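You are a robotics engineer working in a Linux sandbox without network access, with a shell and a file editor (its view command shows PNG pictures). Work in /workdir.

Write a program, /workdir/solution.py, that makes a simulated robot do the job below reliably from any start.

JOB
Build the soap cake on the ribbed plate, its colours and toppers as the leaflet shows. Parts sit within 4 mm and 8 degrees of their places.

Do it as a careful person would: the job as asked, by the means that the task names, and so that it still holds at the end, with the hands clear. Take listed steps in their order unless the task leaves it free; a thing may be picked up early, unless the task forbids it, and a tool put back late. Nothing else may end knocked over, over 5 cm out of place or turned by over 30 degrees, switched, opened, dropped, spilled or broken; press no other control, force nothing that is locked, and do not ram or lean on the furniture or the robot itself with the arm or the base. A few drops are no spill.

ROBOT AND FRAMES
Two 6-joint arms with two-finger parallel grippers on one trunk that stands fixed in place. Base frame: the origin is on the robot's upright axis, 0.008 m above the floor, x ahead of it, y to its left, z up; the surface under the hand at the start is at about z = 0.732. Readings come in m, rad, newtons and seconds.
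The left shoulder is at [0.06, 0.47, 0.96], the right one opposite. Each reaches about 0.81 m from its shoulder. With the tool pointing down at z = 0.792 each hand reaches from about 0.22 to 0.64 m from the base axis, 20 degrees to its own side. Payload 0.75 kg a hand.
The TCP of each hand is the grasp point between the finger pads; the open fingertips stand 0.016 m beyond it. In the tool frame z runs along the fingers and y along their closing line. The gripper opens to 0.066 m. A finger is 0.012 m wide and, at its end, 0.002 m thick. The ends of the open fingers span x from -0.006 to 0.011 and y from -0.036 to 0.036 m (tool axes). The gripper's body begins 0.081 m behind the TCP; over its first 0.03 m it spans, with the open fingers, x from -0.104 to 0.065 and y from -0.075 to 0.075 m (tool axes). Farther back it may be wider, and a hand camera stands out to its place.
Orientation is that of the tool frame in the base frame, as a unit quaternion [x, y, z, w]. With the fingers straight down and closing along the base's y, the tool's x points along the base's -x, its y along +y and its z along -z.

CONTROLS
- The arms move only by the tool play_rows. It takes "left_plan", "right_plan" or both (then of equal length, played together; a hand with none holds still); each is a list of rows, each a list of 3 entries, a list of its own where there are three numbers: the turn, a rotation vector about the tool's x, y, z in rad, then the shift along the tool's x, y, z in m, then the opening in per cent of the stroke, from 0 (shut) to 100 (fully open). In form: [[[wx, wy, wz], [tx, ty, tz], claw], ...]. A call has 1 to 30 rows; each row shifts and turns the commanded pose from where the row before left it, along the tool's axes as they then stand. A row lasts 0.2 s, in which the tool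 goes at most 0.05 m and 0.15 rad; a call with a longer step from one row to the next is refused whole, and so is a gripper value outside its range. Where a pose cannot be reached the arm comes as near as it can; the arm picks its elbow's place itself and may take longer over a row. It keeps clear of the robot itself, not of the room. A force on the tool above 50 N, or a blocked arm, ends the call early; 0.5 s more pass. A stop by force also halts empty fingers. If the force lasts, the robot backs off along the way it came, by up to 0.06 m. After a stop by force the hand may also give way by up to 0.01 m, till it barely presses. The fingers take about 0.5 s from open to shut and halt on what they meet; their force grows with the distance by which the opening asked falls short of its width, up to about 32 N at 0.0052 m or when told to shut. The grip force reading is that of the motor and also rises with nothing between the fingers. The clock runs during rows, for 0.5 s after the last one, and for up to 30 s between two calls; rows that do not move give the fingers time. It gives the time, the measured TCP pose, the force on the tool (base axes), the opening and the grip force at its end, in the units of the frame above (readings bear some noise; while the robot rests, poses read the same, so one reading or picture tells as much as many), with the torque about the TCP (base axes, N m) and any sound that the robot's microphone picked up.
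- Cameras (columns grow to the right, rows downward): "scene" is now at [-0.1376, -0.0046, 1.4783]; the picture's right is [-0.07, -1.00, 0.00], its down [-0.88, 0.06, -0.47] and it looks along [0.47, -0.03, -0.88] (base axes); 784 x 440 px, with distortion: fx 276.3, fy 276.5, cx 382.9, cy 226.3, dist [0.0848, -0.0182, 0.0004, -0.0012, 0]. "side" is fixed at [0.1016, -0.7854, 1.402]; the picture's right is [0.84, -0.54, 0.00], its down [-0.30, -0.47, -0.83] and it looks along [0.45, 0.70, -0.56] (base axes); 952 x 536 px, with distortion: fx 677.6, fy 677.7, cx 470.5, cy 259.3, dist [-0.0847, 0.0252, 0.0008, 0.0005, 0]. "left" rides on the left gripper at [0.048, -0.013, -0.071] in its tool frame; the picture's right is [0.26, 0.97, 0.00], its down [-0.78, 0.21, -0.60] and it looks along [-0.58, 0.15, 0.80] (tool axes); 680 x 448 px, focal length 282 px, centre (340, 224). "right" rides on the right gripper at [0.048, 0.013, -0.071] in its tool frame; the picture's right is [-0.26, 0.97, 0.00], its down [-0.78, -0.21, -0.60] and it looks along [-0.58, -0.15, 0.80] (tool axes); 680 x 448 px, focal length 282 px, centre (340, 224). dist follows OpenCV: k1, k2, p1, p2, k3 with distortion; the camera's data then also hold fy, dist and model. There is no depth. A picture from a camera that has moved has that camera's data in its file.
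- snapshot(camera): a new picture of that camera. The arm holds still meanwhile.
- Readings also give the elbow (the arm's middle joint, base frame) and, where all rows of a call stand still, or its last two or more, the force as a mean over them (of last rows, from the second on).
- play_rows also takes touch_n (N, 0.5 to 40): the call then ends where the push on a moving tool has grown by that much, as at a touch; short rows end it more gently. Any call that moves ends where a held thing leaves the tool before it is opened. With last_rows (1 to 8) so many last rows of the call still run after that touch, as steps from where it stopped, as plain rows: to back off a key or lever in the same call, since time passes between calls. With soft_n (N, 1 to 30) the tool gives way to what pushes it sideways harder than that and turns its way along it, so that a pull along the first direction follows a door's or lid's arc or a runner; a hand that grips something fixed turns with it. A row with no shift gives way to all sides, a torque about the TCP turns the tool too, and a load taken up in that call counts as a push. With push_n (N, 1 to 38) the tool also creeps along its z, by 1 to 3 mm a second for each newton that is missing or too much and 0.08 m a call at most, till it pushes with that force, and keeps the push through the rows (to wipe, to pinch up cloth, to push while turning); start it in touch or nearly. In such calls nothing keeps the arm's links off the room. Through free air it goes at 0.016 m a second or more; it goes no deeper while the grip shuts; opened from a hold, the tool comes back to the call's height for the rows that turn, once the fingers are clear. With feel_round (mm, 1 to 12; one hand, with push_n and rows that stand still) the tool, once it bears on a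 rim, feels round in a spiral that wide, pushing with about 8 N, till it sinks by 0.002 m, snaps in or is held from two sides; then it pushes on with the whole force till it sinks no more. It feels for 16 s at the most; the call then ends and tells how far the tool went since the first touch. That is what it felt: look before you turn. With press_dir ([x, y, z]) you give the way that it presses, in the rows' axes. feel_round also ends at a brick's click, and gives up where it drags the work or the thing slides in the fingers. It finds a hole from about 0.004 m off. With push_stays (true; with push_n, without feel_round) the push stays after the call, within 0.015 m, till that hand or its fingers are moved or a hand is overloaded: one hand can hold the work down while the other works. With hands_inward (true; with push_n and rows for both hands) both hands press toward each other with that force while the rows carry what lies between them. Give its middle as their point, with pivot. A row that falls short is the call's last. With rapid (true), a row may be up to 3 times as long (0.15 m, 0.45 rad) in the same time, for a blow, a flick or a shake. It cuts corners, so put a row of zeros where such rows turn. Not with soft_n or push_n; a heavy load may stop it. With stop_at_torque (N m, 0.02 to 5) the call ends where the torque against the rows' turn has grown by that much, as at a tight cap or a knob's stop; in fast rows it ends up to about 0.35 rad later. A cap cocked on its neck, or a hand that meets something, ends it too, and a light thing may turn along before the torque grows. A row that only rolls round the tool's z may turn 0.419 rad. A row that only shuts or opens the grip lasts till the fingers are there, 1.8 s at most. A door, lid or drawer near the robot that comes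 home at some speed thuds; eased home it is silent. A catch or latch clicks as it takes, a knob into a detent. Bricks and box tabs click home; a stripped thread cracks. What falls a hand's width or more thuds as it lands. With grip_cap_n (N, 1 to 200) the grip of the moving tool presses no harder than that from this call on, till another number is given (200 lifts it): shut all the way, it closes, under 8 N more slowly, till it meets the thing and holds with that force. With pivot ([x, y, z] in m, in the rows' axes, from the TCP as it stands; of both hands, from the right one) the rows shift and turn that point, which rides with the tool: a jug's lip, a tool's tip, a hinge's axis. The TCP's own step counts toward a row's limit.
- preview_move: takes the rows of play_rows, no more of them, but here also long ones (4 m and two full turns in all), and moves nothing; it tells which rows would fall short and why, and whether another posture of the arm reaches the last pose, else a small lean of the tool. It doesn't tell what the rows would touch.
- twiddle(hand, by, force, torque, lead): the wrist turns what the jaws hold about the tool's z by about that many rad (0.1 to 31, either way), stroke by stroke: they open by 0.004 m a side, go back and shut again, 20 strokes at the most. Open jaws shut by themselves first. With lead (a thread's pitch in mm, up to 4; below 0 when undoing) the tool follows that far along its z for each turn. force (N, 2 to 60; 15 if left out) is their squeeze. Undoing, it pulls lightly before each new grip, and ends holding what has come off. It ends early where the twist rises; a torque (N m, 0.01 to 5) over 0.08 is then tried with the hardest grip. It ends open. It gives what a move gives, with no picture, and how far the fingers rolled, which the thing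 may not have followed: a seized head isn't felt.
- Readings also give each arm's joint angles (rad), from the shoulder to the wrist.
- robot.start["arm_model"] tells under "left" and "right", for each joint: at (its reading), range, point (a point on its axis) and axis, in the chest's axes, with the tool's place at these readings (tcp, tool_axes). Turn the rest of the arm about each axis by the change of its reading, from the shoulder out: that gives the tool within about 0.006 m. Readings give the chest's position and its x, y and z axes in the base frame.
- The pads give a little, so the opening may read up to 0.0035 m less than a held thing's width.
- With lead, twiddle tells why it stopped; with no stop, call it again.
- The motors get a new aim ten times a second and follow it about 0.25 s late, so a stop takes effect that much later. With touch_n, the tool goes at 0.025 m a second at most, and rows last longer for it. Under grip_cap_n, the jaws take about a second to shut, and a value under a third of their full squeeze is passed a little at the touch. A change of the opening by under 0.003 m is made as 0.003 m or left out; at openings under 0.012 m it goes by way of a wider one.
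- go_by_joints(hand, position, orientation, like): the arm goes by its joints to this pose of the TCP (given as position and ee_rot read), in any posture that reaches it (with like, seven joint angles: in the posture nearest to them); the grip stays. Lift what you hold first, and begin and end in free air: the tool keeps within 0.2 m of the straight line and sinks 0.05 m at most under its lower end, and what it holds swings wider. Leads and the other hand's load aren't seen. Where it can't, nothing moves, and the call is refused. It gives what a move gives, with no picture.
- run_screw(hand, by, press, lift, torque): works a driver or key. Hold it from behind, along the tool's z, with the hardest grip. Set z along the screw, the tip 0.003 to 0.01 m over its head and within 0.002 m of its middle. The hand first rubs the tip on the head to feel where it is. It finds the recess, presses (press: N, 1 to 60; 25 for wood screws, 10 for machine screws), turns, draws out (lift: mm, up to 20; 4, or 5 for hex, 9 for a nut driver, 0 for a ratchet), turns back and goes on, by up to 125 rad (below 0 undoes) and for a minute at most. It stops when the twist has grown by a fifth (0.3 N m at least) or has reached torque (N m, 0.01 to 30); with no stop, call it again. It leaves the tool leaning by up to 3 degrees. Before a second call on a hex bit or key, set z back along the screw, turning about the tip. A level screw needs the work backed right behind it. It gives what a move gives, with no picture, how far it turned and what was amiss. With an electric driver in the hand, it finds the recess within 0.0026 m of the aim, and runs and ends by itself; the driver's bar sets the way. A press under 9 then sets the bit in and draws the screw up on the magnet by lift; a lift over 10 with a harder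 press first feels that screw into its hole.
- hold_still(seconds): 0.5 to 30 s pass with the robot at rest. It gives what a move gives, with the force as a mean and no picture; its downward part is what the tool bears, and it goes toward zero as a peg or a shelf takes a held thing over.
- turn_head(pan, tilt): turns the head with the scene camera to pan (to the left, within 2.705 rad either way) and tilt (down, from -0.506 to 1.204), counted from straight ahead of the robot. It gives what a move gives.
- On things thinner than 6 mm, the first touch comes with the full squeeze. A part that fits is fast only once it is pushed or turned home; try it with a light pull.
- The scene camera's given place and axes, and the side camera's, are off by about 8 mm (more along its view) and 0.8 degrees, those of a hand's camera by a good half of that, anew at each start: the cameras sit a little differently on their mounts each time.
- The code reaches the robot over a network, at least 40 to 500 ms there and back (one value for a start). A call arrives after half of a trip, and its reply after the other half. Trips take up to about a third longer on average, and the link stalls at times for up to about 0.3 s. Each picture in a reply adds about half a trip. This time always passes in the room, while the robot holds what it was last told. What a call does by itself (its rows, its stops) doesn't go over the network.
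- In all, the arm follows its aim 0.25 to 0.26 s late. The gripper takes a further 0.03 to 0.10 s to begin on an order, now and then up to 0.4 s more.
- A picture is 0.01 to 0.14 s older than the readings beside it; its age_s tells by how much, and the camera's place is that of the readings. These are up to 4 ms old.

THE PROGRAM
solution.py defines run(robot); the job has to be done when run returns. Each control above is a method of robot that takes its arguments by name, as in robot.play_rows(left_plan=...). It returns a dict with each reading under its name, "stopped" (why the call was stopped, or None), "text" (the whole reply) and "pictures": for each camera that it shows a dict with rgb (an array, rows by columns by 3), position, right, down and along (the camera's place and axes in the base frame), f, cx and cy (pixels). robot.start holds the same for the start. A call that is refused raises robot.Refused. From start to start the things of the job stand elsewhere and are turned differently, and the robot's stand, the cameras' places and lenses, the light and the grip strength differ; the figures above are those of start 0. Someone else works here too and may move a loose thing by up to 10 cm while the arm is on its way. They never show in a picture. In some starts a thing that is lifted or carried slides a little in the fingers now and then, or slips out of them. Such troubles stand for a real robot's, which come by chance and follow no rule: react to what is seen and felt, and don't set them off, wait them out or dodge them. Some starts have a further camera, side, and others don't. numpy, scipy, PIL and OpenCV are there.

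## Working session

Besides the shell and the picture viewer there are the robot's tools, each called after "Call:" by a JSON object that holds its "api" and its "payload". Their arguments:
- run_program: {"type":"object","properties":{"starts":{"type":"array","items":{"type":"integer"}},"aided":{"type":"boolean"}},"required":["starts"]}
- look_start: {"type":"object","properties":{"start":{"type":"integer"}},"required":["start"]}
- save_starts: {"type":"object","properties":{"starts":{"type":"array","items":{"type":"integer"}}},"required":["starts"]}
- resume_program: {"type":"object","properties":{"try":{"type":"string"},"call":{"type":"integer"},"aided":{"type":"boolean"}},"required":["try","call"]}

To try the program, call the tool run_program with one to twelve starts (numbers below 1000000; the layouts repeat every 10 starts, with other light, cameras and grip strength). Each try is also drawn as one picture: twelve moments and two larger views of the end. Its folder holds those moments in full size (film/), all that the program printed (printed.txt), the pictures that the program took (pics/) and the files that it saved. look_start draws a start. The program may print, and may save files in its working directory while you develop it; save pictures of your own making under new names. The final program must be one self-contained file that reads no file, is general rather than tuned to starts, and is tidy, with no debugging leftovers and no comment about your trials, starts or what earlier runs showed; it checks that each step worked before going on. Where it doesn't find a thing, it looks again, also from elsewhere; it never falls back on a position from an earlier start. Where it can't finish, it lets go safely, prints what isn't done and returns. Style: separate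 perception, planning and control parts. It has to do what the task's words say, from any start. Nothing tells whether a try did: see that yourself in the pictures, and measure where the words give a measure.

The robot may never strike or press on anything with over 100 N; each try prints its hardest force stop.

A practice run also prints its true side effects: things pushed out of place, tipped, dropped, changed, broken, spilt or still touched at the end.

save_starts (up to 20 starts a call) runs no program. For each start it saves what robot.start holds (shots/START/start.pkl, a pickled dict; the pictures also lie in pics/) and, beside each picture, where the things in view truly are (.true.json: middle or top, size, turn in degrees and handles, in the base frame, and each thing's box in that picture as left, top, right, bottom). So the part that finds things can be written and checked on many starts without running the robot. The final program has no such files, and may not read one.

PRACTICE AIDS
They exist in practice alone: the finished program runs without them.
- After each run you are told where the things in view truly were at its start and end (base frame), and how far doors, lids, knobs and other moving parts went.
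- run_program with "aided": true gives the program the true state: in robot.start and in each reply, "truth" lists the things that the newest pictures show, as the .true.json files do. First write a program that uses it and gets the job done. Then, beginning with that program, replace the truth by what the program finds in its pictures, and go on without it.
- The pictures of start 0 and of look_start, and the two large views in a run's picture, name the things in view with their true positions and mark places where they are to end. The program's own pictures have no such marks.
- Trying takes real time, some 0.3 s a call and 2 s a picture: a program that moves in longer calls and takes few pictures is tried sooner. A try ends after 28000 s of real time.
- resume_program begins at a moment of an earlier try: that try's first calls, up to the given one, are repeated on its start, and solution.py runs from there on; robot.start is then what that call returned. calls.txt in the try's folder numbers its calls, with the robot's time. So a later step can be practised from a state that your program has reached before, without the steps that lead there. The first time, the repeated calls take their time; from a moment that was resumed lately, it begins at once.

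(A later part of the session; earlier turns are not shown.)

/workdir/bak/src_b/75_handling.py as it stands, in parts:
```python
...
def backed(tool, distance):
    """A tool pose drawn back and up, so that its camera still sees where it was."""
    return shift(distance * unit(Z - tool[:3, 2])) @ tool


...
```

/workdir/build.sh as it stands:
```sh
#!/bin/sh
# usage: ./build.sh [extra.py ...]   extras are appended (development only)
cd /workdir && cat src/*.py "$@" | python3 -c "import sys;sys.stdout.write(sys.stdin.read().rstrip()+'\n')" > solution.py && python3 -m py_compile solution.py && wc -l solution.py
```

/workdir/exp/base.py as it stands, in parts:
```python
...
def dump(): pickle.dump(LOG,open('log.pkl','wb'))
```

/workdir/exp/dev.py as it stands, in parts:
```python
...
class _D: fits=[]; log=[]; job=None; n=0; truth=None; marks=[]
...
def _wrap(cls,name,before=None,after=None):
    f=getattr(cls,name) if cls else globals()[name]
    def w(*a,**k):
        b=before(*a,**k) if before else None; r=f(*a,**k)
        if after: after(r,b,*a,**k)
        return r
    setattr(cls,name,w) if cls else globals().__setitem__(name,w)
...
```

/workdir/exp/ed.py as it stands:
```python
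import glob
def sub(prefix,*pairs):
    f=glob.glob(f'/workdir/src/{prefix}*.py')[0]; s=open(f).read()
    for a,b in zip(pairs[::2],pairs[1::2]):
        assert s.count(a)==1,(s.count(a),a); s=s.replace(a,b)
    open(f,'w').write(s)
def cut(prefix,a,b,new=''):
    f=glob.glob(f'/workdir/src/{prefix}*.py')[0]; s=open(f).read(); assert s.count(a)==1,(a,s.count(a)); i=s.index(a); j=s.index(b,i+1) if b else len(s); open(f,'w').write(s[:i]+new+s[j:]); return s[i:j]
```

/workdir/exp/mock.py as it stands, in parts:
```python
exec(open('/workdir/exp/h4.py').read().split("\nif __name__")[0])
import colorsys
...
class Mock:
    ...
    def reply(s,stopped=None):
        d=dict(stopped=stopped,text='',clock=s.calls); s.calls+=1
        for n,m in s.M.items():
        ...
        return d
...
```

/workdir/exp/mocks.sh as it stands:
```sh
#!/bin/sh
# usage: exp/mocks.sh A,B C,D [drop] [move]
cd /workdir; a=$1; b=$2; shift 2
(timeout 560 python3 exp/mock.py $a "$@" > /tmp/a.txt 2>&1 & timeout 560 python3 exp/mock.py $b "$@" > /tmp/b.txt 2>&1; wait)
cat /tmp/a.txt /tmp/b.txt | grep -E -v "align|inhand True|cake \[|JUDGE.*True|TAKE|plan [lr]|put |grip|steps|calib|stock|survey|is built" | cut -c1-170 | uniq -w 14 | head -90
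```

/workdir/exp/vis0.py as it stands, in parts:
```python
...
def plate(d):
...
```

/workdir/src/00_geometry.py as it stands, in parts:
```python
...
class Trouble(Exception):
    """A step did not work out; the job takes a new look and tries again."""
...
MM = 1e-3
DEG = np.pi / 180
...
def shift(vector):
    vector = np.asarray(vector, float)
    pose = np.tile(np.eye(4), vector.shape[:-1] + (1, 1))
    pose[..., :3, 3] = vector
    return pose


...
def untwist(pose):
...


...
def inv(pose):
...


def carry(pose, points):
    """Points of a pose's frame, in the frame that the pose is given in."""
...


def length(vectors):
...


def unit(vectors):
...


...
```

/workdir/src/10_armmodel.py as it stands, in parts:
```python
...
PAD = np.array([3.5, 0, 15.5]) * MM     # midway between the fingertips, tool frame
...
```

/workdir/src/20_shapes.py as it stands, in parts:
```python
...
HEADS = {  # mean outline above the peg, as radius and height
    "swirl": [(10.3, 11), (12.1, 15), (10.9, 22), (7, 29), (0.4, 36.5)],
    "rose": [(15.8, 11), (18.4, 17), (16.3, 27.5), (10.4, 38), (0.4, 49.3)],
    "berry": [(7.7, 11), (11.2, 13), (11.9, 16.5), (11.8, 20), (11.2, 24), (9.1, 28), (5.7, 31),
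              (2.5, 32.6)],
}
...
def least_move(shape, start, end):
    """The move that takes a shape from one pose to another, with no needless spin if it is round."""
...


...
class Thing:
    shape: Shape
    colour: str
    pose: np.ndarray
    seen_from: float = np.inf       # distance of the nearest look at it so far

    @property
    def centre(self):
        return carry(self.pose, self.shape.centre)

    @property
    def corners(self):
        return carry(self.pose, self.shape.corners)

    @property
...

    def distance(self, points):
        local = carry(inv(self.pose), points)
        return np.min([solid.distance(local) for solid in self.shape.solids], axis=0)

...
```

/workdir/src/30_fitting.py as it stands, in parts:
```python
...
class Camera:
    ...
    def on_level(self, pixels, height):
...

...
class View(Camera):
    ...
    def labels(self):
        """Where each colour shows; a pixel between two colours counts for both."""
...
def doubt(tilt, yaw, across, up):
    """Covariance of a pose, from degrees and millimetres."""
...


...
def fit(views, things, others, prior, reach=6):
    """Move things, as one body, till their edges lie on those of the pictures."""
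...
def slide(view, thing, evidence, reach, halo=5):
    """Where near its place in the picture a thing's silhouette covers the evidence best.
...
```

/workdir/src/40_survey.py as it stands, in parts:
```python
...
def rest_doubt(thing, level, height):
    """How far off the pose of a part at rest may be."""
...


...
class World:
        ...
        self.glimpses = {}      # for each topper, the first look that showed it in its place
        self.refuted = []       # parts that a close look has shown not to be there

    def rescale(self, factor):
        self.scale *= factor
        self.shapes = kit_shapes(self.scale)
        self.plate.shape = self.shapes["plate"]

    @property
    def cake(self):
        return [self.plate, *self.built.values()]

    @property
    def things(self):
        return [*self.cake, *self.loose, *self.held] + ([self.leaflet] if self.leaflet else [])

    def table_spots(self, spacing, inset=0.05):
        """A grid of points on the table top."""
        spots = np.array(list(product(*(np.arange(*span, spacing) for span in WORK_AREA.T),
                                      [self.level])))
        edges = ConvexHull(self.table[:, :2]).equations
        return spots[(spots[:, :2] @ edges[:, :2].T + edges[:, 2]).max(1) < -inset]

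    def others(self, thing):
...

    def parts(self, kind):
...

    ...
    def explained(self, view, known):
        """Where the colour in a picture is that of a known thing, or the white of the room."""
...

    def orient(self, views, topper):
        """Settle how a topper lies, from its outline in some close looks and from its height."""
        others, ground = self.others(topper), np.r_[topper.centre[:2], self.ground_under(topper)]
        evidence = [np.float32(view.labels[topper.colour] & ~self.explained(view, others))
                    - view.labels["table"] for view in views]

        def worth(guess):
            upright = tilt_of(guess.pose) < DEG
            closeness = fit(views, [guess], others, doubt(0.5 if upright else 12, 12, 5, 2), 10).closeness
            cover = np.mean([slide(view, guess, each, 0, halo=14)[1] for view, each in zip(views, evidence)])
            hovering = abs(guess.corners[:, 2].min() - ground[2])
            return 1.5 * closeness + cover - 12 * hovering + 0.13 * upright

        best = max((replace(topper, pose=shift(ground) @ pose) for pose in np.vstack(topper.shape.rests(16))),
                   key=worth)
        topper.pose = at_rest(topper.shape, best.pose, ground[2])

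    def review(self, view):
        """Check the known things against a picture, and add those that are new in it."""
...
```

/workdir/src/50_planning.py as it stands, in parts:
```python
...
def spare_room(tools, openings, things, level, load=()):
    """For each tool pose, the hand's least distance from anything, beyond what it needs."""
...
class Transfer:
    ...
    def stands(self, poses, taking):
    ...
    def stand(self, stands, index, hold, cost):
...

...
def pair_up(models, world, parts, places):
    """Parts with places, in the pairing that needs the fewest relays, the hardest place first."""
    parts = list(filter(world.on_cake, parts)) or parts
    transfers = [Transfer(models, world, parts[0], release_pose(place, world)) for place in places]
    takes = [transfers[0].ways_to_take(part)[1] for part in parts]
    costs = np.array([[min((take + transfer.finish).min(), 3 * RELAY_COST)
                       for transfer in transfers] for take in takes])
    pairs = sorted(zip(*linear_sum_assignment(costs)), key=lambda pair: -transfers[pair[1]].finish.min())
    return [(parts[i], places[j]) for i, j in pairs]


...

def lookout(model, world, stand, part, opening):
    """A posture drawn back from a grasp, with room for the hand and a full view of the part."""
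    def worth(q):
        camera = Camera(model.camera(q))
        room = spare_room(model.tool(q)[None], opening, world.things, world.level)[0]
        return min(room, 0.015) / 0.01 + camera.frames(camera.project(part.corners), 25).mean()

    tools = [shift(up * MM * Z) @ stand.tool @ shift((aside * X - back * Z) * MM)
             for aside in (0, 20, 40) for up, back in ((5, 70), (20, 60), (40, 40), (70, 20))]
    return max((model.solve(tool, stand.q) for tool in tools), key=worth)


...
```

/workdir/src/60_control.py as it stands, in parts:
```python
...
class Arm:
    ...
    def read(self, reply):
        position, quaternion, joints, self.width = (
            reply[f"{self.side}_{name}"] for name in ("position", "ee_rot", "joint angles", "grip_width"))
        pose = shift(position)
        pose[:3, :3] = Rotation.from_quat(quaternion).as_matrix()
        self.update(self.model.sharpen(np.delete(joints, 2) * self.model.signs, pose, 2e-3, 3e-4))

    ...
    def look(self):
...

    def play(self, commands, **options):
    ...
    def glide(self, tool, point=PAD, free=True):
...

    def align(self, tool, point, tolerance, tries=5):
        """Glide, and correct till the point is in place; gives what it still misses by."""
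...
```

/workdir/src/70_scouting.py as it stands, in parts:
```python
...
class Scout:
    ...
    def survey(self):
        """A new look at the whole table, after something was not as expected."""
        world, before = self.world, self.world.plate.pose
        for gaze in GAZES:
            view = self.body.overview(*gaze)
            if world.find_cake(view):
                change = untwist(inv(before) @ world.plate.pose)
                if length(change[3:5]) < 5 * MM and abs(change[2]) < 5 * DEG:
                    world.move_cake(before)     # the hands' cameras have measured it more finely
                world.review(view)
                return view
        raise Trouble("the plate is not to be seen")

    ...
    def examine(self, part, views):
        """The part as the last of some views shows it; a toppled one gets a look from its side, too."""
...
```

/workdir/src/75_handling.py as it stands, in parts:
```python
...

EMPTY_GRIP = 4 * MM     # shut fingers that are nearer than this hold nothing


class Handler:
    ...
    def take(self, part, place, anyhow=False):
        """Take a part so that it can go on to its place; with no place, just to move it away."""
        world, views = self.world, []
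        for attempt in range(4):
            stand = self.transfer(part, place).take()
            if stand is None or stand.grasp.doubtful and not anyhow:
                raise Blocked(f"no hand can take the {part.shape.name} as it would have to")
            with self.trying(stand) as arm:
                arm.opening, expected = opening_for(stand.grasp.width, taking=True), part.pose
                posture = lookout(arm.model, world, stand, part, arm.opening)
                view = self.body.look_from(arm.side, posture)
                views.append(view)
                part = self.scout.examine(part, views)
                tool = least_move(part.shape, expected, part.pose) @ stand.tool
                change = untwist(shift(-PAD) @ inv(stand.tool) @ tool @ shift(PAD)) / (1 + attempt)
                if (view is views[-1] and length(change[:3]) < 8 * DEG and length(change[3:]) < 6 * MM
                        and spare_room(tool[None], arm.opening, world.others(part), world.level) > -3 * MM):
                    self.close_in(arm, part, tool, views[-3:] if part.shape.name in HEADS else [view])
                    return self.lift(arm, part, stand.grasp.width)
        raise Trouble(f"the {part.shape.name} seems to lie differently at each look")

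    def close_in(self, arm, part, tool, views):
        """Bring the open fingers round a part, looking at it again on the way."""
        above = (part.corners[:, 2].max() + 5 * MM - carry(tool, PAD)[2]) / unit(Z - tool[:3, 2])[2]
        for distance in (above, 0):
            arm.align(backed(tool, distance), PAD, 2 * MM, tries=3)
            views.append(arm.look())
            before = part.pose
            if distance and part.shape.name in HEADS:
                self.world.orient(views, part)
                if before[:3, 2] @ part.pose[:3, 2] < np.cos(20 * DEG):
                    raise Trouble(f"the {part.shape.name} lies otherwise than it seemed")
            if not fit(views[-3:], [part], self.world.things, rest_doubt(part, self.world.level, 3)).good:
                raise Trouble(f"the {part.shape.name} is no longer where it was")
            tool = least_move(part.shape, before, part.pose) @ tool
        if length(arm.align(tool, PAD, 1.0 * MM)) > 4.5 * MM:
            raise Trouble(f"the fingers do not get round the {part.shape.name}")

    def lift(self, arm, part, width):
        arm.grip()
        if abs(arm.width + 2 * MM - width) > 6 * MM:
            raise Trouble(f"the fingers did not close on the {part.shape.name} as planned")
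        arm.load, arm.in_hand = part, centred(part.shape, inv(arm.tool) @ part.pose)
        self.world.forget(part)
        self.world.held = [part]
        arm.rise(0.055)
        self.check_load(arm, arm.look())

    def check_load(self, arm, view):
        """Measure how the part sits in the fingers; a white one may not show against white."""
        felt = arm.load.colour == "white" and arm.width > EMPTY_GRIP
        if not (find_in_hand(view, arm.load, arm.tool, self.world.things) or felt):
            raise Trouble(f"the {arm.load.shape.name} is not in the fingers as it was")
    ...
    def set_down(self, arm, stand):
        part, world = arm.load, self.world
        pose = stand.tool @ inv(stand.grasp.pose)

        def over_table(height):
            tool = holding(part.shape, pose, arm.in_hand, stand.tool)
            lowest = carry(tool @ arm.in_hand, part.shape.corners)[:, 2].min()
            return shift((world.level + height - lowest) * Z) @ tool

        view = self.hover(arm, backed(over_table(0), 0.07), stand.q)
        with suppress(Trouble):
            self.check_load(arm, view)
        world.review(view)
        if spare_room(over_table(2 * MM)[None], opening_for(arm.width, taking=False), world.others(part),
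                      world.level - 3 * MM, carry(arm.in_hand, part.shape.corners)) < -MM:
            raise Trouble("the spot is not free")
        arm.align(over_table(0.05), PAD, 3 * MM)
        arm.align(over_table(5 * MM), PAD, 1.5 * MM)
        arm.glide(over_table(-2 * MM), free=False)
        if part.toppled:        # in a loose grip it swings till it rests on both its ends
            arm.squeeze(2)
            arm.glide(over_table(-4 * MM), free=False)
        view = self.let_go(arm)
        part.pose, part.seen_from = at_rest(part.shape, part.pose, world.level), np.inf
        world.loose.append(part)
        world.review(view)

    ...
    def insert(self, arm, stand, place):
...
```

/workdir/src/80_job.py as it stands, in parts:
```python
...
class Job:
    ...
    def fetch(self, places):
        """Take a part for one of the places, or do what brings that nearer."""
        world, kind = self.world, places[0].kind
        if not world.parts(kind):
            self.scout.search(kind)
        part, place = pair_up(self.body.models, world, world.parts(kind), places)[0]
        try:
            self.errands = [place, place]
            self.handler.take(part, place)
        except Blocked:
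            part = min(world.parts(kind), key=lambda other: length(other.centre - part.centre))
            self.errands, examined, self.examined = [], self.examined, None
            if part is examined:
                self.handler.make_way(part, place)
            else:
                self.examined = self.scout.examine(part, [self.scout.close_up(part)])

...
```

```bash
cd /workdir && python3 - <<'E'
import sys; sys.path.insert(0,'/workdir/exp')
from ed import *
sub('20','''    seen_from: float = np.inf       # distance of the nearest look at it so far
''','''    seen_from: float = np.inf       # distance of the nearest look at it so far
    strayed: bool = False           # it has turned up where nothing lay before
''','''    def distance(self, points):
        local = carry(inv(self.pose), points)''','''    @property
    def restless(self):
        """A topper that has fallen over may creep away."""
        return self.toppled if self.seen_from < 0.3 else self.strayed and self.shape.name in HEADS

    def distance(self, points):
        local = carry(inv(self.pose), points)''')
sub('40','''        evidence = [np.float32(view.labels[topper.colour] & ~self.explained(view, others))
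                    - view.labels["table"] for view in views]
''','''        evidence = [self.evidence_of(view, topper) for view in views]
''','''    def orient(self, views, topper):''','''    def evidence_of(self, view, part):
        own = view.labels[part.colour] & ~self.explained(view, self.others(part))
        return np.float32(own) - view.labels["table"]

    def offset_of(self, view, part):
        """How far from its known place a picture shows a part; none if it does not show it well."""
        reach = 0.035 * view.f / length(part.centre - view.eye)
        pixel, score = slide(view, part, self.evidence_of(view, part), reach)
        return (view.on_level(pixel, part.centre[2]) - part.centre) * (score > 0.5)

    def keep_up(self, view, part):
        """Follow a part that creeps over the table; gives the move that it has made."""
        before = part.pose
        part.pose = shift(self.offset_of(view, part)) @ before
        if not fit([view], [part], self.things, doubt(0.3, 8, 3, 0.5), 9).good:
            raise Trouble(f"the {part.shape.name} has got away")
        return least_move(part.shape, before, part.pose)

    def orient(self, views, topper):''')
sub('50','''    """Parts with places, in the pairing that needs the fewest relays, the hardest place first."""''',
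'''    """The next part and its place, from the pairing that needs the fewest relays.

    A restless part comes first, else the hardest place.
    """''','''    pairs = sorted(zip(*linear_sum_assignment(costs)), key=lambda pair: -transfers[pair[1]].finish.min())
    return [(parts[i], places[j]) for i, j in pairs]
''','''    part, place = max(zip(*linear_sum_assignment(costs)),
                      key=lambda pair: (parts[pair[0]].restless, transfers[pair[1]].finish.min()))
    return parts[part], places[place]
''','''def lookout(model''','''def clearance(tool, part):
    """How far a tool has to be drawn back from a grasp till its fingertips are above the part."""
    return (part.corners[:, 2].max() + 5 * MM - carry(tool, PAD)[2]) / unit(Z - tool[:3, 2])[2]


def lookout(model''')
sub('80',"world.parts(kind), places)[0]","world.parts(kind), places)")
sub('60','''        pose = shift(position)
        pose[:3, :3] = Rotation.from_quat''','''        self.clock, pose = reply["clock"], shift(position)
        pose[:3, :3] = Rotation.from_quat''')
sub('70','''        world, before = self.world, self.world.plate.pose
        for gaze''','''        world, before = self.world, self.world.plate.pose
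        known = np.array([thing.centre for thing in world.things])
        for gaze''','''                world.review(view)
                return view
''','''                world.review(view)
                for thing in world.loose:
                    thing.strayed |= length(known - thing.centre).min() > 0.01
                return view
''')
cut('75','''                part = self.scout.examine(part, views)
                tool =''','''    def lift(''','''                part = self.scout.examine(part, views)
                if view is not views[-1]:
                    continue
                creeping = part.toppled and self.creeps(arm, part, view)
                if creeping:
                    views = [view]
                    world.orient(views, part)
                tool = least_move(part.shape, expected, part.pose) @ stand.tool
                change = untwist(shift(-PAD) @ inv(stand.tool) @ tool @ shift(PAD)) / (1 + attempt)
                as_planned = length(change[:3]) < 8 * DEG and (creeping or length(change[3:]) < 6 * MM)
                if as_planned and self.has_room(arm, part, tool):
                    if creeping:
                        self.catch(arm, part, tool)
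                    else:
                        self.close_in(arm, part, tool, views[-3:] if part.shape.name in HEADS else [view])
                    return self.lift(arm, part, stand.grasp.width)
        raise Trouble(f"the {part.shape.name} seems to lie differently at each look")

    def has_room(self, arm, part, tool):
        return spare_room(tool[None], arm.opening, self.world.others(part), self.world.level) > -3 * MM

    def creeps(self, arm, part, view):
        """Tells whether a part has moved on since the hand took a view from where it still stands."""
        arm.play([arm.command])
        earlier, now = (self.world.offset_of(each, part) for each in (view, arm.look()))
        return length(now - earlier) > 2.5 * MM

    def close_in(self, arm, part, tool, views):
        """Bring the open fingers round a part, looking at it again on the way."""
        world = self.world
        for distance in (clearance(tool, part), 0):
            arm.align(backed(tool, distance), PAD, 2 * MM, tries=3)
            views.append(arm.look())
            before, presence = part.pose, world.presence(views[-1], part)
            if presence is not None and presence < 0.35:
                raise Trouble(f"the {part.shape.name} is no longer where it was")
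            if distance and part.shape.name in HEADS:
                world.orient(views, part)
            if (before[:3, 2] @ part.pose[:3, 2] < np.cos(20 * DEG)
                    or not fit(views[-3:], [part], world.things, rest_doubt(part, world.level, 3)).good):
                raise Trouble(f"the {part.shape.name} lies otherwise than it seemed")
            tool = least_move(part.shape, before, part.pose) @ tool
        if length(arm.align(tool, PAD, 1.0 * MM)) > 4.5 * MM:
            raise Trouble(f"the fingers do not get round the {part.shape.name}")

    def catch(self, arm, part, tool):
        """Bring the open fingers round a creeping part, where it will be by the time they have shut."""
        lead, above = np.zeros(3), clearance(tool, part)
        tool = self.world.keep_up(arm.look(), part) @ tool
        for distance in (above + 0.01, above, above / 2, 0, 0):
            clock, centre, aim = arm.clock, part.centre, backed(shift(lead) @ tool, distance)
            if not self.has_room(arm, part, aim):
                raise Trouble(f"the {part.shape.name} has crept too near to something")
            arm.align(aim, PAD, 2 * MM, tries=2)
            tool = self.world.keep_up(arm.look(), part) @ tool
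            lead = (lead + GRIP_DELAY * (part.centre - centre) * [1, 1, 0] / (arm.clock - clock)) / 2
        part.pose = shift(lead) @ part.pose
        arm.glide(shift(lead) @ tool)

''')
sub('75','''hold nothing
''','''hold nothing
GRIP_DELAY = 3.5        # seconds from a last look till the fingers have shut
''')
E
sed -n '25,60p' src/75_handling.py; sed -n '95,108p' src/75_handling.py; cat exp/mock.py | cut -c1-230; sed -n '438,446p' runs/024_start17783/calls.txt
```

```text
    def transfer(self, part, place, in_hand=None):
        seat = release_pose(place, self.world) if place else None
        return Transfer(self.body.models, self.world, part, seat, self.shunned, in_hand)

    def hover(self, arm, tool, near):
        self.body.travel(arm, arm.model.solve(tool, near))
        return arm.look()

    def take(self, part, place, anyhow=False):
        """Take a part so that it can go on to its place; with no place, just to move it away."""
        world, views = self.world, []
        for attempt in range(4):
            stand = self.transfer(part, place).take()
            if stand is None or stand.grasp.doubtful and not anyhow:
                raise Blocked(f"no hand can take the {part.shape.name} as it would have to")
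            with self.trying(stand) as arm:
                arm.opening, expected = opening_for(stand.grasp.width, taking=True), part.pose
                posture = lookout(arm.model, world, stand, part, arm.opening)
                view = self.body.look_from(arm.side, posture)
                views.append(view)
                part = self.scout.examine(part, views)
                if view is not views[-1]:
                    continue
                creeping = part.toppled and self.creeps(arm, part, view)
                if creeping:
                    views = [view]
                    world.orient(views, part)
                tool = least_move(part.shape, expected, part.pose) @ stand.tool
                change = untwist(shift(-PAD) @ inv(stand.tool) @ tool @ shift(PAD)) / (1 + attempt)
                as_planned = length(change[:3]) < 8 * DEG and (creeping or length(change[3:]) < 6 * MM)
                if as_planned and self.has_room(arm, part, tool):
                    if creeping:
                        self.catch(arm, part, tool)
                    else:
                        self.close_in(arm, part, tool, views[-3:] if part.shape.name in HEADS else [view])
                    return self.lift(arm, part, stand.grasp.width)
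            clock, centre, aim = arm.clock, part.centre, backed(shift(lead) @ tool, distance)
            if not self.has_room(arm, part, aim):
                raise Trouble(f"the {part.shape.name} has crept too near to something")
            arm.align(aim, PAD, 2 * MM, tries=2)
            tool = self.world.keep_up(arm.look(), part) @ tool
            lead = (lead + GRIP_DELAY * (part.centre - centre) * [1, 1, 0] / (arm.clock - clock)) / 2
        part.pose = shift(lead) @ part.pose
        arm.glide(shift(lead) @ tool)

    def lift(self, arm, part, width):
        arm.grip()
        if abs(arm.width + 2 * MM - width) > 6 * MM:
            raise Trouble(f"the fingers did not close on the {part.shape.name} as planned")
        arm.load, arm.in_hand = part, centred(part.shape, inv(arm.tool) @ part.pose)
exec(open('/workdir/exp/h4.py').read().split("\nif __name__")[0])
import colorsys
def hsv(h,s,v): return np.array(colorsys.hsv_to_rgb(h/360,s,v))*255
RGB=dict(white=hsv(0,0,.88),pink=hsv(338,.31,.9),red=hsv(349,.66,.7),purple=hsv(258,.36,.75),yellow=hsv(50,.54,.88),green=hsv(90,.37,.75),brown=hsv(17,.38,.52),wood=hsv(34,.43,.8),table=hsv(200,.3,.66),rib=hsv(215,.22,.68))
TEX=cv2.imread('/workdir/exp/tex.png')[:,:,::-1]
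def layout(s):
    f=f'/workdir/exp/lay{s}.pkl'
    if not os.path.exists(f):
        w,v,T,ok=survey(s); k0=T[0]['size'][0]/.196; z=T[0]['foot_top_z'][0]
        E=np.array([t['centre'] for t in T[1:]]); A=np.array([min((o.centre for o in w.loose if o.shape.name in t['name']),key=lambda c:length(c-t['centre'])) for t in T[1:]]); k=length(A-E)<.06
        H=np.linalg.lstsq(np.c_[A[k,:2],np.ones(k.sum())],E[k,:2],rcond=None)[0]; L=[]
        for t in T:
            n=t['name'].split(); L.append((n[-1],dict(plate='white',swirl='white',berry='red',rose='pink',core='brown').get(n[-1],n[0]),np.array(t['centre'][:2]),(wrap(t['yaw'],45) if n[-1]=='plate' else t['yaw'])*DEG,t['tilt']))
        for o in w.loose+[w.leaflet]:
            p=np.r_[(o.pose[:2,3] if o is w.leaflet else o.centre[:2]),1]@H
            if all(length(p-l[2])>.03 for l in L) and sum(l[0]==o.shape.name for l in L)<dict(wedge=8,swirl=4,berry=4).get(o.shape.name,1): L.append((o.shape.name,o.colour,p,heading(o.pose[:,0]),112*(s==6 and o.shape.name=='rose')
        if sum(l[0]=='berry' for l in L)<4: L.append(('berry','red',np.array([.3,-.5]),0,0))
        pickle.dump((k0,z,np.ptp(w.leaflet.shape.corners[:,1]),L),open(f,'wb'))
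    return pickle.load(open(f,'rb'))
def faces(solid):
    if not hasattr(solid,'F'):
        solid.F=[]
        for n,o in zip(solid.normals,solid.offsets): solid.F.append((n,np.flatnonzero(abs(solid.corners@n+o)<5e-5)))
    return solid.F
class Mock:
    class Refused(Exception): pass
    def __init__(s,start,drop=0,move=0):
        r=s.rng=np.random.default_rng(start); s.drop=drop; s.mv=move; k,s.z,W,L=layout(start%10); s.k=k*r.uniform(.98,1.02); s.z+=r.uniform(-.005,.005); K=kit_shapes(s.k); K['leaflet']=leaflet_shape(W); s.things=[]
        for n,c,p,yaw,tilt in L:
            t=Thing(K[n],c,shift([*p,s.z])@turn(2,yaw)@turn(1,tilt*DEG)); t.pose=at_rest(t.shape,t.pose,s.z); t.seated=False; s.things.append(t)
        s.things[0].pose[0,3]+=float(os.environ.get('PX',0))
        s.plate=s.things[0]; s.M={m:ArmModel(m,st) for m in('left','right')}; s.calls=0; s.snaps=0; s.head=(0,1.); s.herr=twist(r.normal(0,1,6)*np.r_[[.012]*3,[.007]*3]); s.f=r.uniform(275,390); s.worst=0
        for n,m in s.M.items():
            m.errors=r.normal(0,.8,27)*ERROR_SPREAD; m.q=np.delete(st[n+'_joint angles'],2)*m.signs; m.c=m.q.copy(); m.cmd=m.nominal(m.c); m.w=STROKE; m.held=None; m.band=np.array([1.5,15,r.uniform(2,10),1,1,1])*1e-3; m.bias=r.nor
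        s.start=dict(st,**s.reply())
    def reply(s,stopped=None):
        d=dict(stopped=stopped,text='',clock=s.calls); s.calls+=1
        for n,m in s.M.items():
            P=m.nominal(m.q); d.update({n+'_position':(P[:3,3]+s.rng.normal(0,2e-4,3)).tolist(),n+'_ee_rot':Rotation.from_matrix(P[:3,:3]).as_quat().round(3).tolist(),n+'_joint angles':np.insert((m.q*m.signs/.00175).round()*.00175
        return d
    def step(s,m,noise):
        c=m.ideal.postures(m.cmd); assert np.isfinite(c).all() and np.abs(c-m.c).max()<.5,(c,m.c); m.c=c
        mid=c-m.bias+np.array([0,2,2,0,0,0])*1e-3*m.gravity(c)+noise; m.q=np.clip(m.q,mid-m.band,mid+m.band); T=m.tool(m.q)
        if m.held: m.held.pose=T@m.ih
        if T[2,3]<s.z+.2:
            p,o,_=hand_points(); g=gaps(carry(T,p+o*m.w),[t for t in s.things if t is not m.held],s.z).min()
            if m.w==0 and g<0 and hasattr(m,'last'):
                d=unit((T-m.last)[:3,3]*[1,1,0])*MM; P=carry(T,p)
                for t in s.things[1:]:
                    for i in range(30*(t.shape.name!='leaflet' and not t.seated)):
                        if t.distance(P).min()<0: t.pose=shift(d)@t.pose; g=0
            if m.w==0 and hasattr(m,'last'):
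                tip=carry(T,PAD); e=(tip-s.plate.centre)*[1,1,0]
                if tip[2]<s.z+.015 and .077*s.k<length(e)<.09*s.k:
                    for t in [t for t in s.things if t.seated]+[s.plate]: t.pose=shift(e-unit(e)*.077*s.k)@t.pose
            m.last=T
            if g<-.003: print('   !! hand hits %.1f'%(g*1e3),s.calls)
    def go_by_joints(s,hand,position,orientation,like):
        m=s.M[hand]; m.cmd=shift(position); m.cmd[:3,:3]=Rotation.from_quat(orientation).as_matrix(); s.step(m,0); return s.reply()
    def land(s,t):
        n=t.shape.name; S=[]; f=s.plate.pose@shift(PLATE['floor']*s.k*MM*Z)
        if n=='wedge': S=[f@turn(2,i*np.pi/4)@shift(WEDGE['hole_at']*s.k*MM*X) for i in range(8)]
        elif n=='core': S=[f]
        else: S=[c.pose@shift((c.shape.height-11*s.k*MM)*Z) for c in s.things if c.seated and c.shape.name not in HEADS]
        for p in S:
            d=(t.pose-p)[:3,3]
            if length(d[:2])<.0055 and abs(d[2])<.009 and tilt_of(t.pose)<.3: t.pose=p; t.seated=True; return
        if t.corners[:,2].min()>s.z+.008 or s.plate.distance(t.corners).min()<0:
            c=t.centre
            for i in range(999):
                R=t.shape.rests(16); R=R[s.rng.integers(min(len(R),4))]; t.pose=shift([*(c[:2]+s.rng.normal(0,.02+.002*i,2)),s.z])@R[s.rng.integers(len(R))]
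                if t.centre[0]>.24 and min(o.distance(np.r_[t.centre[:2],s.z+.004]) for o in s.things if o is not t)>t.shape.radius: break
            print('   ** fell',t.kind,t.centre,tilt_of(t.pose)/DEG)
        else:
            a=tilt_of(t.pose)/DEG
            if n in HEADS and a>9:
                b=(75 if 69<a<82 and s.rng.random()<.8 else 117) if n=='swirl' else (45 if a<85 else 116) if n=='rose' else min(LYING[n],key=lambda x:abs(x-a))
                t.pose=about(t.centre,twist(np.r_[unit(np.cross(Z,t.pose[:3,2]))*(b-a)*DEG,0,0,0]))@t.pose
            t.pose=at_rest(t.shape,t.pose,s.z)
    def play_rows(s,left_plan=None,right_plan=None,**kw):
        m=s.M['left' if left_plan else 'right']; rows=left_plan or right_plan; assert len(rows)<=30; noise=m.noise=s.rng.normal(0,.6,6)*Lag.NOISE if np.abs([r[1] for r in rows]).max()>1e-7 or not hasattr(m,'noise') else m.noise
        if len(rows)>20 and s.rng.random()<s.mv and m.tool(m.q)[2,3]>s.z+.15:
            t=s.things[s.rng.integers(len(s.things))] if s.rng.random()<.6 else s.plate; G=[t]+[o for o in s.things if o.seated and t is s.plate]
            for i in range(50*(not t.seated and t is not m.held and t.shape.name not in RACKS+['leaflet'])):
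                d=ring(36)[s.rng.integers(36)]*s.rng.uniform(.03,.1)
                if t.centre[0]+d[0]>.24 and min(o.distance(np.r_[(t.centre+d)[:2],s.z+.004]) for o in s.things if o not in G)>t.shape.radius:
                    for o in G: o.pose=shift(d)@o.pose
                    print('   ** moved',t.kind,d,t.centre); break
        for w,t,claw in rows:
            assert length(np.array(w))<=.15 and length(np.array(t))<=.05 and 0<=claw<=100,(w,t,claw)
            m.cmd=m.cmd@twist(np.r_[w,t]); s.step(m,noise); want=claw/100*STROKE; T=m.tool(m.q)
            if m.held and want>m.w: t,m.held=m.held,None; s.land(t)
            if m.held and s.rng.random()<s.drop and T[2,3]>s.z+.08: t,m.held,m.w=m.held,None,0; s.land(t); return s.reply('it left the tool')
            if not m.held:
                if want<m.w:
                    for t in s.things[1:]:
                        ys=np.linspace(-m.w/2,m.w/2,133); d=np.min([t.distance(carry(T,PAD+dx*X+np.outer(ys,Y))) for dx in(-.005,0,.005)],0) if length(t.centre-T[:3,3])<.08 else [1]
                        if min(d)<0:
                            y=ys[d<0]; m.held=t; t.seated=False; m.ih=shift(-y.mean()*Y)@inv(T)@t.pose; want=np.ptp(y)-.002; break
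                m.w=want
        return s.reply()
    def turn_head(s,pan,tilt): s.head=pan,tilt; return s.reply()
    def snapshot(s,camera):
        s.snaps+=1
        if camera=='scene':
            P=shift([-.14,0,1.48])@turn(2,s.head[0])@turn(1,s.head[1]+np.pi/2)@turn(2,-np.pi/2); cam=Camera(P@s.herr,s.f*2,(784,440),(1568,880)); extra=[]
        else:
            m=s.M[camera]; P=m.nominal(m.q)@m.mount; cam=Camera(m.camera(m.q),564,(680,448),(1360,896)); extra=[Thing(Shape('f',[x],[]),'',m.tool(m.q)) for x in finger_solids(m.w+.002*bool(m.held))]
        im=np.full((*cam.size[::-1],3),185,np.uint8)
        def poly(p,c):
            z=(p-cam.eye)@cam.pose[:3,2]-.012
            if z.max()<=0: return
            if z.min()<0: p=np.vstack([p[z>0]]+[a+(b-a)*za/(za-zb) for a,za in zip(p[z>0],z[z>0]) for b,zb in zip(p[z<0],z[z<0])])
            cv2.fillConvexPoly(im,(cv2.convexHull(cam.project(p).astype(np.float32))*16).astype(np.int32),tuple(float(x) for x in c),cv2.LINE_8,4)
        poly(np.array([[x,y,s.z] for x in(.15,.9) for y in(-.74,.74)]),RGB['table'])
        lf=next(t for t in s.things if t.shape.name=='leaflet'); W=np.ptp(lf.shape.corners[:,1]); o,a,b=carry(inv(cam.pose)@lf.pose,on_sheet([[-.5,SHEET_HEIGHT],[-.5+1/600,SHEET_HEIGHT],[-.5,SHEET_HEIGHT-1/600]],W))
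        Hm=np.array([[cam.f,0,cam.centre[0]],[0,cam.f,cam.centre[1]],[0,0,1]])@np.c_[a-o,b-o,o]; poly(lf.corners[:4],(1,2,3)); np.copyto(im,cv2.warpPerspective(TEX,Hm,tuple(cam.size),borderMode=cv2.BORDER_REPLICATE),where=(im[...,
        k=s.k*MM; pp=s.plate.pose; poly(s.plate.corners,RGB['white']*.85); poly(carry(pp,ring(64)*98*k+8*k*Z),RGB['white']); R=ring(48)
        for a,b in zip(R,np.roll(R,1,0)): poly(carry(pp,np.array([d*r+h*Z for d in(a,b) for r in(81.9,86.3) for h in(8.9,15)])*k),RGB['rib'])
        for a in ring(8,.5): poly(carry(pp,np.array([a*r+np.cross(Z,a)*e+h*Z for r in(32.3,82) for e in(-1.2,1.2) for h in(8.9,14.4)])*k),RGB['rib'])
        for t in sorted([t for t in s.things[1:] if t is not lf]+extra,key=lambda t:-length((t.centre if t.colour else t.corners[0])-cam.eye)+(0 if t.colour else .01)):
            if not t.colour: poly(t.corners,(25,25,25)); continue
            if not cam.frames(cam.project(t.corners)).any() and t.shape.name not in RACKS: continue
            e=carry(inv(t.pose),cam.eye); c=RGB[t.colour]; n=t.shape.name
            if n in HEADS:
                for so in t.shape.solids[:1 if t.seated else 2]: poly(carry(t.pose,so.corners),c)
                continue
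            so=t.shape.solids[0]
            for nn,ix in faces(so):
                p=so.corners[ix]
                if (e-p[0])@nn>0:
                    sh=.85+.15*(t.pose[:3,:3]@nn)@[.2,.2,1]; poly(carry(t.pose,p),c*sh)
                    if n=='wedge' and abs(nn[2])<.5: p=p.copy(); p[:,2]=np.where(p[:,2]>.01,22.7,16.5)*k; poly(carry(t.pose,p),RGB['white']*sh)
            if e[2]>t.shape.height and n in('wedge','core'): poly(carry(t.pose,ring(24)*4.4*k+t.shape.height*Z),c*.5)
        im=cv2.resize(im,None,fx=.5,fy=.5,interpolation=cv2.INTER_AREA); s.calls+=1
        return dict(pictures={camera:dict(rgb=im,position=P[:3,3],right=P[:3,0],down=P[:3,1],along=P[:3,2],f=cam.f/2,cx=cam.size[0]/4,cy=cam.size[1]/4)})
if __name__=='__main__':
    exec(open('/workdir/exp/dev.py').read()); exec(open(os.environ.get('XP','/dev/null')).read()); a=sys.argv[1:]+['0','0']; 
    for n in map(int,a[0].split(',')):
        os.chdir('/workdir'); r=Mock(n,float(a[1]),float(a[2])); os.system(f'rm -rf /tmp/mock{n}; mkdir /tmp/mock{n}'); os.chdir(f'/tmp/mock{n}'); t0=time.time(); run(r)
        print('== start',n,'seated',sum(t.seated for t in r.things),'calls',r.calls,'snaps',r.snaps,round(time.time()-t0),flush=True)
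438 1173.5 s play_rows
439 1176.3 s play_rows
440 1176.5 s snapshot
441 1183.6 s play_rows
442 1188.6 s play_rows
443 1188.7 s snapshot
444 1200.1 s play_rows
445 1200.2 s snapshot
446 1204.0 s play_rows
```

```bash
cd /workdir && cat > exp/x8.py <<'E'


# ---- practice only: keep the calibration, to resume from a later moment ----
def _keep(r,b,s):
    w,B=s.world,s.body
    _pk.dump(dict(start=_D.log[0][2],models={k:{a:v for a,v in vars(x.model).items() if isinstance(v,np.ndarray)} for k,x in B.arms.items()},lights={k:x.light for k,x in B.arms.items()},lags={k:vars(x.lag) for k,x in B.arms.items()},
      head=(B.head_error,B.head_light),scale=w.scale,level=w.level,plate=w.plate.pose,table=w.table,leaflet=(w.leaflet.pose,np.ptp(w.leaflet.shape.corners[:,1])),steps=[[(p.colour,p.name,p.slot) for p in st] for st in r]),open('state.pkl','wb'))
_wrap(Scout,'read_leaflet',after=_keep)
E
./build.sh && XP=/workdir/exp/x3.py exp/mocks.sh 3 8 | tail -20; ./build.sh exp/dev.py exp/x8.py
```

```text
2832 solution.py
[202] SETDOWN w0>None
[388] SETDOWN s59>None
[415] SETDOWN s59>None
[479] SETDOWN s0>None
[508] SETDOWN s59>None
[656] SETDOWN b86>None
[684] SETDOWN b86>None
Looking again: no hand can take the rose as it would have to.
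[882] cpu 199
== start 3 seated 18 calls 883 snaps 243 211
[278] SETDOWN w0>None
[383] SETDOWN s59>None
[409] SETDOWN s59>None
[437] SETDOWN s59>None
[472] SETDOWN s76>None
[660] SETDOWN b86>None
[689] SETDOWN b86>None
[880] cpu 203
== start 8 seated 18 calls 881 snaps 250 214
2911 solution.py
```

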